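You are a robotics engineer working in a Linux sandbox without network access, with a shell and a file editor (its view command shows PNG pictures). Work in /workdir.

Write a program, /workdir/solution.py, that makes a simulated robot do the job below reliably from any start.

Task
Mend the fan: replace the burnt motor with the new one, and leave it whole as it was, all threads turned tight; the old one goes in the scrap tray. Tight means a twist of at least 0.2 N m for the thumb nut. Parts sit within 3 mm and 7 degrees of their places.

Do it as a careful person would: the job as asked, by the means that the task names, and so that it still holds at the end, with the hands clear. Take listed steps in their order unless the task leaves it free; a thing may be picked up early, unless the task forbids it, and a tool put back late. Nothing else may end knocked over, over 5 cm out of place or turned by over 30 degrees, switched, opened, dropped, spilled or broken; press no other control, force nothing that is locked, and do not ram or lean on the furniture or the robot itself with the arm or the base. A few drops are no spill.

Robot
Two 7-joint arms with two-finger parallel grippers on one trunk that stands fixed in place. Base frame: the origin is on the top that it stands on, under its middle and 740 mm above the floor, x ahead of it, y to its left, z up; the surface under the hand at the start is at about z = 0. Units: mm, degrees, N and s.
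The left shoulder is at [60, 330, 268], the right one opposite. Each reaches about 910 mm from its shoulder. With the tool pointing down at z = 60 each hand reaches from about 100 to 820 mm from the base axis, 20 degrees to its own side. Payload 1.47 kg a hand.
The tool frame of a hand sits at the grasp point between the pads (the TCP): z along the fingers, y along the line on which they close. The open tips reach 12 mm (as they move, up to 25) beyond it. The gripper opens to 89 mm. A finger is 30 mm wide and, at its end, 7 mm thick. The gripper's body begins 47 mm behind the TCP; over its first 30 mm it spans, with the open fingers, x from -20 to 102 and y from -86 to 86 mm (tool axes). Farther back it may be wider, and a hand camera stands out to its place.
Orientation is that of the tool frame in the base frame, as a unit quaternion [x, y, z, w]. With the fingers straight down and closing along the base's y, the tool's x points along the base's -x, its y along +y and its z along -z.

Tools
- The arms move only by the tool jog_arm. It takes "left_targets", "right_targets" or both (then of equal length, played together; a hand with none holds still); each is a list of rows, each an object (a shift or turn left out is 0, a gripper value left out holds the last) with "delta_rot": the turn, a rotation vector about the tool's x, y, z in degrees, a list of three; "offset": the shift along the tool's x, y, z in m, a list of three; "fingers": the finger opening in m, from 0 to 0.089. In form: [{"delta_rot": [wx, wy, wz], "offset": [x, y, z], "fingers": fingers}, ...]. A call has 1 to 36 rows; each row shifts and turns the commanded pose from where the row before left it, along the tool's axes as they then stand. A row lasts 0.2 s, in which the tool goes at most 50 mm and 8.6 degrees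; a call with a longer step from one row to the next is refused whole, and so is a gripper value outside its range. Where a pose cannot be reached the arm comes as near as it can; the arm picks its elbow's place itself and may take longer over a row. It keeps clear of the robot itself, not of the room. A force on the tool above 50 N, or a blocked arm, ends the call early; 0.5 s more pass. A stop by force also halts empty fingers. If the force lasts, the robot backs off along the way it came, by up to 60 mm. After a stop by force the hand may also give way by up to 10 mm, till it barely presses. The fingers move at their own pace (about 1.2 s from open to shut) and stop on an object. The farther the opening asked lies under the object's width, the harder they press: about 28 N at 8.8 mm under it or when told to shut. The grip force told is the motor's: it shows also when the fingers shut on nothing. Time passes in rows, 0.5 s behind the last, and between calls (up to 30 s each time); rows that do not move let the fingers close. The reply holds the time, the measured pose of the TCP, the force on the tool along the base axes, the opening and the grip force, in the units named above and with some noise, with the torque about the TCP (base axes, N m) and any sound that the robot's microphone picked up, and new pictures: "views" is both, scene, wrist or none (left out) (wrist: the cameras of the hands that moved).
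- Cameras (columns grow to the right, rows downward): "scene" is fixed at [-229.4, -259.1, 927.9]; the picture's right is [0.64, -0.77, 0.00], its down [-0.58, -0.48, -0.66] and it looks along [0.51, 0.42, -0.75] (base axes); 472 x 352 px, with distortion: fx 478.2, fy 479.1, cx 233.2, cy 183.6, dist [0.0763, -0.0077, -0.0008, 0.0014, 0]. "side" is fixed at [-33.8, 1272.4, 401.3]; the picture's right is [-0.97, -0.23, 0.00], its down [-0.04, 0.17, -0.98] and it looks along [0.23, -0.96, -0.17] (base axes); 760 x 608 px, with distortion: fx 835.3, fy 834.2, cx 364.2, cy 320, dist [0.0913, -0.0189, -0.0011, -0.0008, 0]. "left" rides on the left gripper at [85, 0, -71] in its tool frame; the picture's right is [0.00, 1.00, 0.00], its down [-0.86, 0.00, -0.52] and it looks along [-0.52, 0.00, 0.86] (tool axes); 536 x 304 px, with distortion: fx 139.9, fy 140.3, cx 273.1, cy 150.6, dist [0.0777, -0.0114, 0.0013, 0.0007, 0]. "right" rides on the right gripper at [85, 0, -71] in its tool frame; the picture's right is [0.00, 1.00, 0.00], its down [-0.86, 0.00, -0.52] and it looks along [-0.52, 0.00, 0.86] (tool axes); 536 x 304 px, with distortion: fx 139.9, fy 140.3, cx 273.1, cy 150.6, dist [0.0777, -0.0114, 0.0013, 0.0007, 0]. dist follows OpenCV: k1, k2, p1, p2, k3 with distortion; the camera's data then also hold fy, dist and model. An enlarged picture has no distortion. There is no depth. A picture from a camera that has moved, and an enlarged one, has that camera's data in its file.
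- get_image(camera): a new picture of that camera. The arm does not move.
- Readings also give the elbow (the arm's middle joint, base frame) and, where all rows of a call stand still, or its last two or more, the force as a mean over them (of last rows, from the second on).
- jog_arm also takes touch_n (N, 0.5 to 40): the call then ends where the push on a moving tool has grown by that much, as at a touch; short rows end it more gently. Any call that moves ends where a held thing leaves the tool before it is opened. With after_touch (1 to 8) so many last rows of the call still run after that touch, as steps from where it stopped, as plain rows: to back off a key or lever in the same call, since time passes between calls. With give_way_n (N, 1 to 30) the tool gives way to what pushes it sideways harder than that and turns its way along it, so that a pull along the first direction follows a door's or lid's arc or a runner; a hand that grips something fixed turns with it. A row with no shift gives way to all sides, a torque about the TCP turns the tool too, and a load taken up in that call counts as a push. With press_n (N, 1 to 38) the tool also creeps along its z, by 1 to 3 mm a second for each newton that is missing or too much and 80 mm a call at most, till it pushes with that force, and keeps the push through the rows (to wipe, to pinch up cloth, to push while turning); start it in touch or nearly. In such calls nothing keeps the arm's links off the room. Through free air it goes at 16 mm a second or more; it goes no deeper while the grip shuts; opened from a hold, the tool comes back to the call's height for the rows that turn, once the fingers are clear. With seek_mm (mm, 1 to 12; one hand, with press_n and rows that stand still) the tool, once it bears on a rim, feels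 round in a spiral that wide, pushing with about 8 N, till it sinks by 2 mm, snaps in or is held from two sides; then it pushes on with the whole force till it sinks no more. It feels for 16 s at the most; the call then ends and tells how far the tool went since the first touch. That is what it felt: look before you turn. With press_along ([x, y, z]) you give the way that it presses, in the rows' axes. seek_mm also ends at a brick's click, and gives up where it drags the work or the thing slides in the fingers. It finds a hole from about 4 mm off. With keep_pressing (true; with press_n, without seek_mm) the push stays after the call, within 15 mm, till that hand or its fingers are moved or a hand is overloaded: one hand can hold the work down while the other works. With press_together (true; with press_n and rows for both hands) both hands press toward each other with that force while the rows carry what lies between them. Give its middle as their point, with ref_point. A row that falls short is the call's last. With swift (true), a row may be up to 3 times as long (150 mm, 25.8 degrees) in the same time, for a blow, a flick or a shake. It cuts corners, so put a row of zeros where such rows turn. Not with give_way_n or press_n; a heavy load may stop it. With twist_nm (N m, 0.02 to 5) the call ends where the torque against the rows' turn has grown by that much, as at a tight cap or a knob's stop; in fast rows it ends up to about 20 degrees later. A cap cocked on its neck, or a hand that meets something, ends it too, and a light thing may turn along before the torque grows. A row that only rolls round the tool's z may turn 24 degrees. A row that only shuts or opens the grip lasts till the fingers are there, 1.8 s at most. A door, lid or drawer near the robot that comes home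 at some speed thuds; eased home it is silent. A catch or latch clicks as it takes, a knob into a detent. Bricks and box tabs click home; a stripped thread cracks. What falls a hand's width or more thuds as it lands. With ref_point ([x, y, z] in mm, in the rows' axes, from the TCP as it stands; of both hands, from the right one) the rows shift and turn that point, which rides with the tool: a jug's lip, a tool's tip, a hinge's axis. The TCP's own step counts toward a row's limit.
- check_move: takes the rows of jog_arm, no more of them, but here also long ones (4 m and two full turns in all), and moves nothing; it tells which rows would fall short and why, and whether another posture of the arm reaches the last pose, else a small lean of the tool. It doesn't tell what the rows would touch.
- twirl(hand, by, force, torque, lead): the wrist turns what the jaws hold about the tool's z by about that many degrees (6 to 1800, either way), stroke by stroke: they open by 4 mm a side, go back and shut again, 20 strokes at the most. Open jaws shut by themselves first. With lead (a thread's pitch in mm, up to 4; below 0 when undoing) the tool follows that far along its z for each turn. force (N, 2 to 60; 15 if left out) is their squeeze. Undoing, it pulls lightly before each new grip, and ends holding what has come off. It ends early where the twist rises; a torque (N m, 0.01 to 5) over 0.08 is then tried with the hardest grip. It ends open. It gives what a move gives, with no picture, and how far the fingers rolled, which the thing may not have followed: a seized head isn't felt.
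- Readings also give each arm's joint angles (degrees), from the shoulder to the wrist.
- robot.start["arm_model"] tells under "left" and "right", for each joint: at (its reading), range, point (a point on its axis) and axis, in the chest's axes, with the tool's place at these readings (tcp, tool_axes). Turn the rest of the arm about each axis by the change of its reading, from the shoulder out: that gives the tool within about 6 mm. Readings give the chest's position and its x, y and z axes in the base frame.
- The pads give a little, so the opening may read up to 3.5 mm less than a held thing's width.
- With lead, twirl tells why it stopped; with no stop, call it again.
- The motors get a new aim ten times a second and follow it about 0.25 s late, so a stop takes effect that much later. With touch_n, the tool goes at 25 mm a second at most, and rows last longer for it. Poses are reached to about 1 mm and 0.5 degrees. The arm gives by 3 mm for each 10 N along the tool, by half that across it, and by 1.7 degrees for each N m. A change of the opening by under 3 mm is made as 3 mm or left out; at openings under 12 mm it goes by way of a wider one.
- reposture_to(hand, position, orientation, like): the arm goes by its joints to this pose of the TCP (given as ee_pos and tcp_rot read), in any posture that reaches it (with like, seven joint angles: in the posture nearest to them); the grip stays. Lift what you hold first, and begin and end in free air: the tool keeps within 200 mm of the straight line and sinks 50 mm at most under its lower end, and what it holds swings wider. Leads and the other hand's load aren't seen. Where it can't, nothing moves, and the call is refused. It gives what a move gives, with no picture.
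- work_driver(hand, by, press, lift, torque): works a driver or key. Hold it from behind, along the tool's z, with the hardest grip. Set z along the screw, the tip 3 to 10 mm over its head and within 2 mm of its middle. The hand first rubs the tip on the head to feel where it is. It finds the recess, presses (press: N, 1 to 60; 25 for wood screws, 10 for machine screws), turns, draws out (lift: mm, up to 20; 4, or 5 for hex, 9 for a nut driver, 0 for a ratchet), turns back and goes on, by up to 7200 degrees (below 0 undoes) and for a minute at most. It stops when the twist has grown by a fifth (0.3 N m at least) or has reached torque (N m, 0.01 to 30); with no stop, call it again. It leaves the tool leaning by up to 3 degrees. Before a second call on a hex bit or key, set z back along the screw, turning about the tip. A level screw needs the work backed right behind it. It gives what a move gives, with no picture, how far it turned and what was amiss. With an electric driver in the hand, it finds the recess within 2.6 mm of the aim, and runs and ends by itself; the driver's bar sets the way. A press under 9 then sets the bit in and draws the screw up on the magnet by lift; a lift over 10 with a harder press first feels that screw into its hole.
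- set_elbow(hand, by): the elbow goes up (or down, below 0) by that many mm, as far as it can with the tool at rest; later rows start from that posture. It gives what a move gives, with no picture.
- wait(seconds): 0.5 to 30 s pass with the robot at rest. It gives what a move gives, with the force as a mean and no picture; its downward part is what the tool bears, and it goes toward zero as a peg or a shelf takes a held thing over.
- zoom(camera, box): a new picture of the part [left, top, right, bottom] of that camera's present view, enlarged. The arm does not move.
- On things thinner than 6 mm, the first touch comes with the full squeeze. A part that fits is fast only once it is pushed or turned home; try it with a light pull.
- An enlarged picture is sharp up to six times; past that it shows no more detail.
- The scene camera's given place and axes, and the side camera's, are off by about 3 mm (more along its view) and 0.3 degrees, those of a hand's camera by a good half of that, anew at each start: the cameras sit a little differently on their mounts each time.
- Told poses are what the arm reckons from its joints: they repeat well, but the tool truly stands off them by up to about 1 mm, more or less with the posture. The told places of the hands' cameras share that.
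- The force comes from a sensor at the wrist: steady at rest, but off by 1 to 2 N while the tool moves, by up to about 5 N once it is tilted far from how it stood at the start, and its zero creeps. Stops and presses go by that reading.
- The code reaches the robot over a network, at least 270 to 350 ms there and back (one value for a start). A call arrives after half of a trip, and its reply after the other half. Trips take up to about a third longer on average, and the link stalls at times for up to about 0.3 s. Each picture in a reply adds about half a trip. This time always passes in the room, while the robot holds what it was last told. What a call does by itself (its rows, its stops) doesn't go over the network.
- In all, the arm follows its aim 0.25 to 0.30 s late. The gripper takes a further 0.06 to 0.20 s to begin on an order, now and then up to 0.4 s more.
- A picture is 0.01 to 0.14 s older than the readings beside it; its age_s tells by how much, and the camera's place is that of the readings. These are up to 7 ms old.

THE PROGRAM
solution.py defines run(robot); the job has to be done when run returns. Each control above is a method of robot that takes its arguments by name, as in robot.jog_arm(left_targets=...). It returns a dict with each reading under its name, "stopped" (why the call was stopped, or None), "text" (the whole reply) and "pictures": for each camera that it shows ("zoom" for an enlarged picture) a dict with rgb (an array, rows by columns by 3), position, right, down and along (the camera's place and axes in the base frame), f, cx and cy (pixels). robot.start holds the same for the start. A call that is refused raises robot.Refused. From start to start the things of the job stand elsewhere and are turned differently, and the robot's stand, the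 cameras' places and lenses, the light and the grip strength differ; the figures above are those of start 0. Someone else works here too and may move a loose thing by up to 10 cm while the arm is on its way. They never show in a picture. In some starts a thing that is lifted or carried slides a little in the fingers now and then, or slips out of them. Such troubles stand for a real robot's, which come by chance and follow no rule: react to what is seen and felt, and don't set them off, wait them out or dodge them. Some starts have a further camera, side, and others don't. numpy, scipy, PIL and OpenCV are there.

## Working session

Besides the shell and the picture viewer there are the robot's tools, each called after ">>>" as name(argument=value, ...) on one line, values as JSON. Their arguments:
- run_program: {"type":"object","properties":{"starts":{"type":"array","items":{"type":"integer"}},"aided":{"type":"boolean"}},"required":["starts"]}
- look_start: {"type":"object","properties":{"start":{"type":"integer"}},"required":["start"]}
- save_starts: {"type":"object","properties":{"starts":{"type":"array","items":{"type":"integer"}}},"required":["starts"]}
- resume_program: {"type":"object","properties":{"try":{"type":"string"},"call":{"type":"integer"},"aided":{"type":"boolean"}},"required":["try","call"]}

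Start 0 reads:
time_s: 0.0
left_ee_pos: [424.7, 437.7, 294.4]
left_tcp_rot: [0.0, 1.0, 0.0, 0.0]
left_contact_force: [0.0, 0.1, 0.0]
left_ft_torque: [-0.01, -0.01, 0.0]
left_grip_width: 88.9
left_gripper_force: 0.0
left_joint angles: [-39.4, -20.5, 19.6, 125.2, 7.0, 74.2, 157.1]
left_elbow: [27.9, 281.1, 560.0]
right_ee_pos: [462.8, -12.2, 319.5]
right_tcp_rot: [0.001, 1.0, 0.0, 0.0]
right_contact_force: [-0.1, -0.1, 0.0]
right_ft_torque: [0.01, -0.01, 0.0]
right_grip_width: 88.9
right_gripper_force: 0.1
right_joint angles: [28.2, 6.8, 10.9, 93.8, -1.3, 79.5, -140.7]
right_elbow: [131.0, -281.0, 553.0]
chest position: [-0.2, 0.0, 267.9]
chest axes: [[1.0, -0.0004, 0.0], [0.0004, 1.0, 0.0], [0.0, 0.0, 1.0]]
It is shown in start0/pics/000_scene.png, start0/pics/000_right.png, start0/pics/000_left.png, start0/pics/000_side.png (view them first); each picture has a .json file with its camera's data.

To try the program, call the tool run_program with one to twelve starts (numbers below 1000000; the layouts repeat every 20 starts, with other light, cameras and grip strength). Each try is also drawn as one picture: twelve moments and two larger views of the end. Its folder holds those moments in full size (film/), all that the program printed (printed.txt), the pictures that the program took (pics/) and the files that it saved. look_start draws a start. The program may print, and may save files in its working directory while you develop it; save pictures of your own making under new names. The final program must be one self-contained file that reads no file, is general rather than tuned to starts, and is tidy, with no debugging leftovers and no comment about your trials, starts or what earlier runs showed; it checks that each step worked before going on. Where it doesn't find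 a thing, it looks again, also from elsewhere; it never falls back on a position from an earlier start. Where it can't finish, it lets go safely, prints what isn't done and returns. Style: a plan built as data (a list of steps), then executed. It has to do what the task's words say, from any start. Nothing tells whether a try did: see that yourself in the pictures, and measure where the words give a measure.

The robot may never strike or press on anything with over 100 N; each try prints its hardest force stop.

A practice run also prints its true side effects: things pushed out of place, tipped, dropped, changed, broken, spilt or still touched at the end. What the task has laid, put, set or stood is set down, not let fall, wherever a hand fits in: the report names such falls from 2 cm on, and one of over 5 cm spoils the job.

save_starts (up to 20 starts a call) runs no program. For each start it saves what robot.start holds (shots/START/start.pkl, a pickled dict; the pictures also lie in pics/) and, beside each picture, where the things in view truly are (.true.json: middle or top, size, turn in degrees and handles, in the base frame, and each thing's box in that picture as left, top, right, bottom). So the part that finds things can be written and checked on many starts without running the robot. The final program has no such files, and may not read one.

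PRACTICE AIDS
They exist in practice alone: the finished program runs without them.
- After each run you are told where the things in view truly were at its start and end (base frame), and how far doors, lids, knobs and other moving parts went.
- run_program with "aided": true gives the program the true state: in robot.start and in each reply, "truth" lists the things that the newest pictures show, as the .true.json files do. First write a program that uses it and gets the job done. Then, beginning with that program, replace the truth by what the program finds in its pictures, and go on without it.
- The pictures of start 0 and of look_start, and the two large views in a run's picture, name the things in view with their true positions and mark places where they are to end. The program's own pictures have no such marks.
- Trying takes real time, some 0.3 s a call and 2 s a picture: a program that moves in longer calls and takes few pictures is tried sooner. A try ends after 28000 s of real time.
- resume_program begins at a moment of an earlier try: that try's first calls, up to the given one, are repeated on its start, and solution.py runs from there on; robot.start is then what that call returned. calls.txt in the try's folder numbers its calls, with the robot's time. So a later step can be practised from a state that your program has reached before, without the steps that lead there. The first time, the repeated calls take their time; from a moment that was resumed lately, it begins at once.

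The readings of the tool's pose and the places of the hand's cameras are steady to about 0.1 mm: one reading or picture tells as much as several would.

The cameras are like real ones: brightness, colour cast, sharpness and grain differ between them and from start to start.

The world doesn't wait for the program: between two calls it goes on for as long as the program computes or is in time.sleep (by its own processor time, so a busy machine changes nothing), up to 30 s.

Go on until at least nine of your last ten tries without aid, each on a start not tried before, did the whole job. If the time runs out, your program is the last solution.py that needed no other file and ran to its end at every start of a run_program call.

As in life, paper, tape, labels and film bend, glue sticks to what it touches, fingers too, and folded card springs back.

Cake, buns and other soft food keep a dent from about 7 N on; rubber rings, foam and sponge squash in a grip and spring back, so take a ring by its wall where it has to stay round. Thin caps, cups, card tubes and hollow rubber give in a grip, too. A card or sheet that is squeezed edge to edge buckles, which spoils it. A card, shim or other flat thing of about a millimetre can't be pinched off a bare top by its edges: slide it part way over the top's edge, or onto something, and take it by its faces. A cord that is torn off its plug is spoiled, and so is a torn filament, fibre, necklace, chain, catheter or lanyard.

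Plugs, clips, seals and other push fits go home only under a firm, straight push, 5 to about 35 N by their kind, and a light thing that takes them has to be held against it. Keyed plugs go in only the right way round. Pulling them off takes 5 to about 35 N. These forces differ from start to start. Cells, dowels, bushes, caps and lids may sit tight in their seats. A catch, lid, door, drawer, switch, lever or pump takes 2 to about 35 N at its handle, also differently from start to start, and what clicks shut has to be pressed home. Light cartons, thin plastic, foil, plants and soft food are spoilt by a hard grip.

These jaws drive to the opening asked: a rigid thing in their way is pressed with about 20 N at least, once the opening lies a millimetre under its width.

```bash
cd /workdir; ls -laR . | head -50; cat start0/pics/*.json; nproc; free -g; python3 -c "import cv2, scipy, numpy; print(cv2.__version__, scipy.__version__, numpy.__version__)"; pip list 2>/dev/null
```

```text
.:
total 16
drwxr-xr-x  4 agent agent 4096 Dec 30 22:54 .
drwxr-xr-x 22 root  root  4096 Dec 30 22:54 ..
drwxr-xr-x  2 agent agent 4096 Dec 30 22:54 pics
drwxr-xr-x  3 agent agent 4096 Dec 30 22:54 start0

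./pics:
total 8
drwxr-xr-x 2 agent agent 4096 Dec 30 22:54 .
drwxr-xr-x 4 agent agent 4096 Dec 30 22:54 ..

./start0:
total 12
drwxr-xr-x 3 agent agent 4096 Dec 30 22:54 .
drwxr-xr-x 4 agent agent 4096 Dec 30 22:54 ..
drwxr-xr-x 2 agent agent 4096 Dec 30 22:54 pics

./start0/pics:
total 1332
drwxr-xr-x 2 agent agent   4096 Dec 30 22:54 .
drwxr-xr-x 3 agent agent   4096 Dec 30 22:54 ..
-rw-r--r-- 1 agent agent    270 Jan  1  1970 000_left.json
-rw-r--r-- 1 agent agent 203195 Jan  1  1970 000_left.png
-rw-r--r-- 1 agent agent    268 Jan  1  1970 000_right.json
-rw-r--r-- 1 agent agent 254056 Jan  1  1970 000_right.png
-rw-r--r-- 1 agent agent    275 Jan  1  1970 000_scene.json
-rw-r--r-- 1 agent agent 269747 Jan  1  1970 000_scene.png
-rw-r--r-- 1 agent agent    275 Jan  1  1970 000_side.json
-rw-r--r-- 1 agent agent 602922 Jan  1  1970 000_side.png
{"position": [338.8, 437.9, 364.0], "right": [0.0006, 1.0, 0.0016], "down": [0.8552, -0.0014, 0.5183], "along": [0.5183, 0.0011, -0.8552], "f": 139.9, "cx": 273.1, "cy": 150.6, "fy": 140.3, "dist": [0.0777, -0.0114, 0.0013, 0.0007, 0], "model": "radial", "age_s": 0.116}{"position": [378.1, -11.6, 390.0], "right": [0.0014, 1.0, 0.0008], "down": [0.8559, -0.0017, 0.5172], "along": [0.5172, -0.0, -0.8559], "f": 139.9, "cx": 273.1, "cy": 150.6, "fy": 140.3, "dist": [0.0777, -0.0114, 0.0013, 0.0007, 0], "model": "radial", "age_s": 0.101}{"position": [-229.4, -259.1, 927.9], "right": [0.6374, -0.7705, 0.0], "down": [-0.5781, -0.4782, -0.6612], "along": [0.5094, 0.4214, -0.7502], "f": 478.2, "cx": 233.2, "cy": 183.6, "fy": 479.1, "dist": [0.0763, -0.0077, -0.0008, 0.0014, 0], "model": "radial", "age_s": 0.09}{"position": [-33.8, 1272.4, 401.3], "right": [-0.9726, -0.2325, 0.0], "down": [-0.0402, 0.1682, -0.9849], "along": [0.229, -0.9579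, -0.173], "f": 835.3, "cx": 364.2, "cy": 320.0, "fy": 834.2, "dist": [0.0913, -0.0189, -0.0011, -0.0008, 0], "model": "radial", "age_s": 0.096}2
               total        used        free      shared  buff/cache   available
Mem:               3           0           3           0           0           3
Swap:              0           0           0
4.12.0 1.16.1 2.3.5
```

View /workdir/start0/pics/000_scene.png

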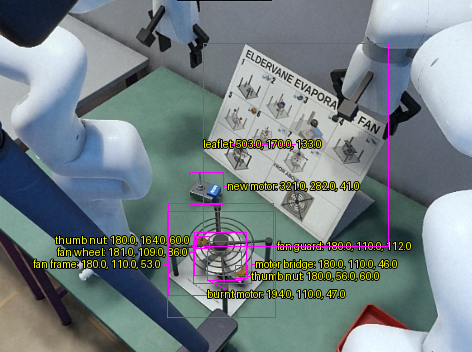

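View /workdir/start0/pics/000_right.png

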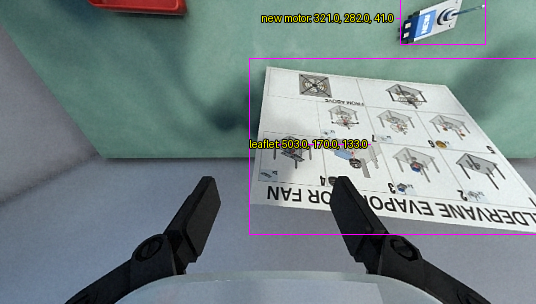

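View /workdir/start0/pics/000_left.png

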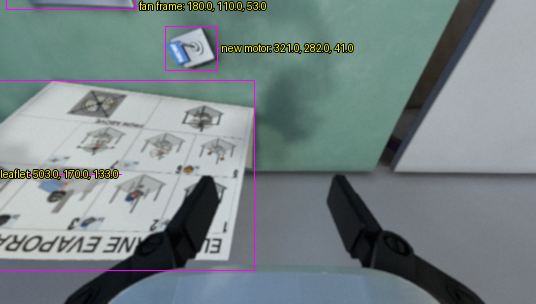

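View /workdir/start0/pics/000_side.png

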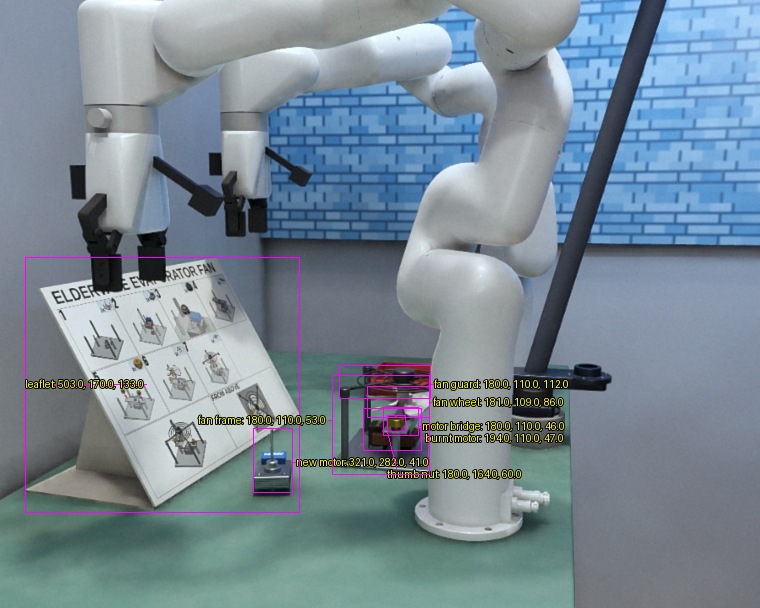

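>>> save_starts(starts=[0,1,2,3,4,5,6,7,8,9,10,11,12,13,14,15,16,17,18,19])

```text
shots/0: start.pkl, pics/000_scene.true.json, pics/000_right.true.json, pics/000_left.true.json, pics/000_side.true.json
shots/1: start.pkl, pics/000_scene.true.json, pics/000_right.true.json, pics/000_left.true.json, pics/000_side.true.json
shots/2: start.pkl, pics/000_scene.true.json, pics/000_right.true.json, pics/000_left.true.json, pics/000_side.true.json
shots/3: start.pkl, pics/000_scene.true.json, pics/000_right.true.json, pics/000_left.true.json, pics/000_side.true.json
shots/4: start.pkl, pics/000_scene.true.json, pics/000_right.true.json, pics/000_left.true.json, pics/000_side.true.json
shots/5: start.pkl, pics/000_scene.true.json, pics/000_right.true.json, pics/000_left.true.json, pics/000_side.true.json
shots/6: start.pkl, pics/000_scene.true.json, pics/000_right.true.json, pics/000_left.true.json, pics/000_side.true.json
shots/7: start.pkl, pics/000_scene.true.json, pics/000_right.true.json, pics/000_left.true.json, pics/000_side.true.json
shots/8: start.pkl, pics/000_scene.true.json, pics/000_right.true.json, pics/000_left.true.json, pics/000_side.true.json
shots/9: start.pkl, pics/000_scene.true.json, pics/000_right.true.json, pics/000_left.true.json, pics/000_side.true.json
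shots/10: start.pkl, pics/000_scene.true.json, pics/000_right.true.json, pics/000_left.true.json, pics/000_side.true.json
shots/11: start.pkl, pics/000_scene.true.json, pics/000_right.true.json, pics/000_left.true.json, pics/000_side.true.json
shots/12: start.pkl, pics/000_scene.true.json, pics/000_right.true.json, pics/000_left.true.json, pics/000_side.true.json
shots/13: start.pkl, pics/000_scene.true.json, pics/000_right.true.json, pics/000_left.true.json, pics/000_side.true.json
shots/14: start.pkl, pics/000_scene.true.json, pics/000_right.true.json, pics/000_left.true.json, pics/000_side.true.json
shots/15: start.pkl, pics/000_scene.true.json, pics/000_right.true.json, pics/000_left.true.json, pics/000_side.true.json
shots/16: start.pkl, pics/000_scene.true.json, pics/000_right.true.json, pics/000_left.true.json, pics/000_side.true.json
shots/17: start.pkl, pics/000_scene.true.json, pics/000_right.true.json, pics/000_left.true.json, pics/000_side.true.json
shots/18: start.pkl, pics/000_scene.true.json, pics/000_right.true.json, pics/000_left.true.json, pics/000_side.true.json
shots/19: start.pkl, pics/000_scene.true.json, pics/000_right.true.json, pics/000_left.true.json, pics/000_side.true.json
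```

```bash
cd /workdir; ls shots/0 shots/0/pics; cat shots/0/pics/000_scene.true.json; echo; cat shots/0/pics/000_side.true.json; python3 -c "
import pickle
d=pickle.load(open('shots/0/start.pkl','rb'))
for k,v in d.items():
    if k=='pictures':
        for c,p in v.items(): print(c,{kk:(vv if kk!='rgb' else vv.shape) for kk,vv in p.items()})
    else: print(k,v)
"
```

```text
shots/0:
pics
start.pkl

shots/0/pics:
000_left.json
000_left.png
000_left.true.json
000_right.json
000_right.png
000_right.true.json
000_scene.json
000_scene.png
000_scene.true.json
000_side.json
000_side.png
000_side.true.json
{"time_s": 0.0, "things": [{"name": "new motor", "centre": [321.0, 282.0, 41.0], "size": [46.0, 71.0, 82.0], "yaw": -164.0, "tilt": 0, "foot_top_z": [0.0, 82.0], "box": [189, 172, 223, 204]}, {"name": "motor bridge", "centre": [180.0, 110.0, 46.0], "size": [132.0, 34.0, 12.0], "yaw": -90.0, "tilt": 0, "foot_top_z": [40.0, 52.0], "box": [193, 241, 251, 283]}, {"name": "fan wheel", "centre": [181.0, 109.0, 86.0], "size": [108.0, 108.0, 31.0], "yaw": -90.0, "tilt": 0, "foot_top_z": [70.0, 101.0], "box": [194, 232, 246, 275]}, {"name": "thumb nut", "centre": [180.0, 164.0, 60.0], "size": [25.0, 24.0, 17.0], "yaw": -90.0, "tilt": 0, "foot_top_z": [52.0, 69.0], "box": [196, 236, 209, 248]}, {"name": "thumb nut", "centre": [180.0, 56.0, 60.0], "size": [25.0, 24.0, 17.0], "yaw": -90.0, "tilt": 0, "foot_top_z": [52.0, 69.0], "box": [235, 265, 247, 278]}, {"name": "fan guard", "centre": [180.0, 110.0, 112.0], "size": [155.0, 155.0, 27.0], "yaw": -90.0, "tilt": 0, "foot_top_z": [98.0, 125.0], "box": [168, 203, 273, 295]}, {"name": "burnt motor", "centre": [194.0, 110.0, 47.0], "size": [46.0, 71.0, 82.0], "yaw": -90.0, "tilt": 0, "foot_top_z": [6.0, 88.0], "box": [207, 251, 241, 280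]}, {"name": "leaflet", "centre": [503.0, 170.0, 133.0], "size": [420.0, 193.0, 265.0], "yaw": -97.0, "tilt": 0, "foot_top_z": [0.0, 265.0], "box": [203, 43, 388, 246]}, {"name": "fan frame", "centre": [180.0, 110.0, 53.0], "size": [170.0, 170.0, 106.0], "yaw": -90.0, "tilt": 0, "foot_top_z": [0.0, 106.0], "box": [167, 211, 275, 317]}]}
{"time_s": 0.0, "things": [{"name": "new motor", "centre": [321.0, 282.0, 41.0], "size": [46.0, 71.0, 82.0], "yaw": -164.0, "tilt": 0, "foot_top_z": [0.0, 82.0], "box": [253, 428, 292, 492]}, {"name": "motor bridge", "centre": [180.0, 110.0, 46.0], "size": [132.0, 34.0, 12.0], "yaw": -90.0, "tilt": 0, "foot_top_z": [40.0, 52.0], "box": [383, 407, 418, 435]}, {"name": "fan wheel", "centre": [181.0, 109.0, 86.0], "size": [108.0, 108.0, 31.0], "yaw": -90.0, "tilt": 0, "foot_top_z": [70.0, 101.0], "box": [367, 386, 429, 417]}, {"name": "thumb nut", "centre": [180.0, 164.0, 60.0], "size": [25.0, 24.0, 17.0], "yaw": -90.0, "tilt": 0, "foot_top_z": [52.0, 69.0], "box": [387, 415, 405, 431]}, {"name": "thumb nut", "centre": [180.0, 56.0, 60.0], "size": [25.0, 24.0, 17.0], "yaw": -90.0, "tilt": 0, "foot_top_z": [52.0, 69.0]}, {"name": "fan guard", "centre": [180.0, 110.0, 112.0], "size": [155.0, 155.0, 27.0], "yaw": -90.0, "tilt": 0, "foot_top_z": [98.0, 125.0], "box": [339, 365, 430, 398]}, {"name": "burnt motor", "centre": [194.0, 110.0, 47.0], "size": [46.0, 71.0, 82.0], "yaw": -90.0, "tilt": 0, "foot_top_z": [6.0, 88.0], "box": [363, 408, 421, 450]}, {"name": "leaflet", "centre": [503.0, 170.0, 133.0], "size": [420.0, 193.0, 265.0], "yaw": -97.0, "tilt": 0, "foot_top_z": [0.0, 265.0], "box": [25, 257, 299, 512]}, {"name": "fan frame", "centre": [180.0, 110.0, 53.0], "size": [170.0, 170.0, 106.0], "yaw": -90.0, "tilt": 0, "foot_top_z": [0.0, 106.0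], "box": [332, 375, 429, 474]}]}stopped None
text time_s: 0.0
left_ee_pos: [424.7, 437.7, 294.4]
left_tcp_rot: [0.0, 1.0, 0.0, 0.0]
left_contact_force: [0.0, 0.1, 0.0]
left_ft_torque: [-0.01, -0.01, 0.0]
left_grip_width: 88.9
left_gripper_force: 0.0
left_joint angles: [-39.4, -20.5, 19.6, 125.2, 7.0, 74.2, 157.1]
left_elbow: [27.9, 281.1, 560.0]
right_ee_pos: [462.8, -12.2, 319.5]
right_tcp_rot: [0.001, 1.0, 0.0, 0.0]
right_contact_force: [-0.1, -0.1, 0.0]
right_ft_torque: [0.01, -0.01, 0.0]
right_grip_width: 88.9
right_gripper_force: 0.1
right_joint angles: [28.2, 6.8, 10.9, 93.8, -1.3, 79.5, -140.7]
right_elbow: [131.0, -281.0, 553.0]
chest position: [-0.2, 0.0, 267.9]
chest axes: [[1.0, -0.0004, 0.0], [0.0004, 1.0, 0.0], [0.0, 0.0, 1.0]]
time_s 0.0
left_ee_pos [424.7, 437.7, 294.4]
left_tcp_rot [0.0, 1.0, 0.0, 0.0]
left_contact_force [0.0, 0.1, 0.0]
left_ft_torque [-0.01, -0.01, 0.0]
left_grip_width 88.9
left_gripper_force 0.0
left_joint angles [-39.4, -20.5, 19.6, 125.2, 7.0, 74.2, 157.1]
left_elbow [27.9, 281.1, 560.0]
right_ee_pos [462.8, -12.2, 319.5]
right_tcp_rot [0.001, 1.0, 0.0, 0.0]
right_contact_force [-0.1, -0.1, 0.0]
right_ft_torque [0.01, -0.01, 0.0]
right_grip_width 88.9
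right_gripper_force 0.1
right_joint angles [28.2, 6.8, 10.9, 93.8, -1.3, 79.5, -140.7]
right_elbow [131.0, -281.0, 553.0]
chest position [-0.2, 0.0, 267.9]
chest axes [[1.0, -0.0004, 0.0], [0.0004, 1.0, 0.0], [0.0, 0.0, 1.0]]
scene {'position': array([-229.4, -259.1,  927.9]), 'right': array([ 0.6374, -0.7705,  0.    ]), 'down': array([-0.5781, -0.4782, -0.6612]), 'along': array([ 0.5094,  0.4214, -0.7502]), 'f': 478.2, 'cx': 233.2, 'cy': 183.6, 'fy': 479.1, 'dist': array([ 0.0763, -0.0077, -0.0008,  0.0014,  0.    ]), 'model': 'radial', 'age_s': 0.09, 'rgb': (352, 472, 3)}
right {'position': array([378.1, -11.6, 390. ]), 'right': array([1.4e-03, 1.0e+00, 8.0e-04]), 'down': array([ 0.8559, -0.0017,  0.5172]), 'along': array([ 0.5172, -0.    , -0.8559]), 'f': 139.9, 'cx': 273.1, 'cy': 150.6, 'fy': 140.3, 'dist': array([ 0.0777, -0.0114,  0.0013,  0.0007,  0.    ]), 'model': 'radial', 'age_s': 0.101, 'rgb': (304, 536, 3)}
left {'position': array([338.8, 437.9, 364. ]), 'right': array([6.0e-04, 1.0e+00, 1.6e-03]), 'down': array([ 0.8552, -0.0014,  0.5183]), 'along': array([ 0.5183,  0.0011, -0.8552]), 'f': 139.9, 'cx': 273.1, 'cy': 150.6, 'fy': 140.3, 'dist': array([ 0.0777, -0.0114,  0.0013,  0.0007,  0.    ]), 'model': 'radial', 'age_s': 0.116, 'rgb': (304, 536, 3)}
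side {'position': array([ -33.8, 1272.4,  401.3]), 'right': array([-0.9726, -0.2325,  0.    ]), 'down': array([-0.0402,  0.1682, -0.9849]), 'along': array([ 0.229 , -0.9579, -0.173 ]), 'f': 835.3, 'cx': 364.2, 'cy': 320.0, 'fy': 834.2, 'dist': array([ 0.0913, -0.0189, -0.0011, -0.0008,  0.    ]), 'model': 'radial', 'age_s': 0.096, 'rgb': (608, 760, 3)}
arm_model {'left': {'at': [-39.44, -20.49, 19.6, 125.21, 6.98, 74.24, 157.12], 'range': [[-175.0, 175.0], [-116.0, 118.0], [-175.0, 175.0], [-3.0, 181.0], [-175.0, 175.0], [-95.0, 178.0], [-175.0, 175.0]], 'point': [[60.0, 330.0, 0.0], [60.0, 330.0, 0.0], [-19.2, 264.8, 274.5], [27.7, 280.7, 291.8], [354.3, 408.3, 273.2], [354.3, 408.3, 273.2], [424.4, 437.9, 176.2]], 'axis': [[0.0, 0.0, -1.0], [-0.6352, 0.7723, 0.0], [0.2704, 0.2224, -0.9367], [-0.3557, 0.9272, 0.1175], [-0.8868, -0.3745, 0.2706], [-0.3889, 0.9213, 0.0004], [-0.0008, -0.0008, 1.0]], 'slides': [False, False, False, False, False, False, False], 'tcp': [424.6, 438.1, 26.4], 'tool_axes': [[-1.0, -0.0002, -0.0008], [-0.0002, 1.0, 0.0008], [0.0008, 0.0008, -1.0]]}, 'right': {'at': [28.18, 6.84, 10.9, 93.84, -1.3, 79.47, -140.72], 'range': [[-175.0, 175.0], [-116.0, 118.0], [-175.0, 175.0], [-3.0, 181.0], [-175.0, 175.0], [-95.0, 178.0], [-175.0, 175.0]], 'point': [[60.0, -330.0, 0.0], [60.0, -330.0, 0.0], [90.7, -313.5, 291.0], [131.2, -280.6, 284.8], [404.0, -60.0, 298.3], [404.0, -60.0, 298.3], [462.9, -11.9, 201.3]], 'axis': [[0.0, 0.0, 1.0], [-0.4723, 0.8814, 0.0], [0.1049, 0.0562, 0.9929], [-0.6292, 0.7769, 0.0225], [0.7614, 0.622, -0.1831], [-0.6326, 0.7745, 0.0002], [-0.0003, 0.0, -1.0]], 'slides': [False, False, False, False, False, False, False], 'tcp': [462.8, -11.9, 51.5], 'tool_axes': [[-1.0, 0.0007, 0.0003], [0.0007, 1.0, 0.0], [-0.0003, 0.0, -1.0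]]}}
```

```bash
cd /workdir; python3 -c "
import json,glob,pickle
for s in range(20):
    T={}
    for f in sorted(glob.glob(f'shots/{s}/pics/*.true.json')):
        for t in json.load(open(f))['things']:
            T[(t['name'],tuple(t['centre']))]=t
    d=pickle.load(open(f'shots/{s}/start.pkl','rb'))
    print('START',s,list(d['pictures']),d['left_ee_pos'],d['right_ee_pos'],d['chest position'], d['pictures']['scene']['position'], d['pictures']['scene']['f'], d['pictures']['left']['f'], d['pictures']['left']['rgb'].shape)
    for k,t in sorted(T.items()):
        print('   ',t['name'],t['centre'],t['size'],t['yaw'],t['tilt'],t['foot_top_z'], {k:v for k,v in t.items() if k not in ('name','centre','size','yaw','tilt','foot_top_z','box')})
"
python3 -c "
from PIL import Image
W,H=472,352
for p in range(2):
  im=Image.new('RGB',(W*4,H*3))
  for i in range(10):
    s=p*10+i
    im.paste(Image.open(f'shots/{s}/pics/000_scene.png'),((i%4)*W,(i//4)*H))
  im.save(f'/workdir/pics/scenes{p}.png')
"
```

```text
START 0 ['scene', 'right', 'left', 'side'] [424.7, 437.7, 294.4] [462.8, -12.2, 319.5] [-0.2, 0.0, 267.9] [-229.4 -259.1  927.9] 478.2 139.9 (304, 536, 3)
    burnt motor [194.0, 110.0, 47.0] [46.0, 71.0, 82.0] -90.0 0 [6.0, 88.0] {}
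    fan frame [180.0, 110.0, 53.0] [170.0, 170.0, 106.0] -90.0 0 [0.0, 106.0] {}
    fan guard [180.0, 110.0, 112.0] [155.0, 155.0, 27.0] -90.0 0 [98.0, 125.0] {}
    fan wheel [181.0, 109.0, 86.0] [108.0, 108.0, 31.0] -90.0 0 [70.0, 101.0] {}
    leaflet [503.0, 170.0, 133.0] [420.0, 193.0, 265.0] -97.0 0 [0.0, 265.0] {}
    motor bridge [180.0, 110.0, 46.0] [132.0, 34.0, 12.0] -90.0 0 [40.0, 52.0] {}
    new motor [321.0, 282.0, 41.0] [46.0, 71.0, 82.0] -164.0 0 [0.0, 82.0] {}
    thumb nut [180.0, 56.0, 60.0] [25.0, 24.0, 17.0] -90.0 0 [52.0, 69.0] {}
    thumb nut [180.0, 164.0, 60.0] [25.0, 24.0, 17.0] -90.0 0 [52.0, 69.0] {}Traceback (most recent call last):
  File "<string>", line 7, in <module>
    T[(t['name'],tuple(t['centre']))]=t
                       ~^^^^^^^^^^
KeyError: 'centre'
```

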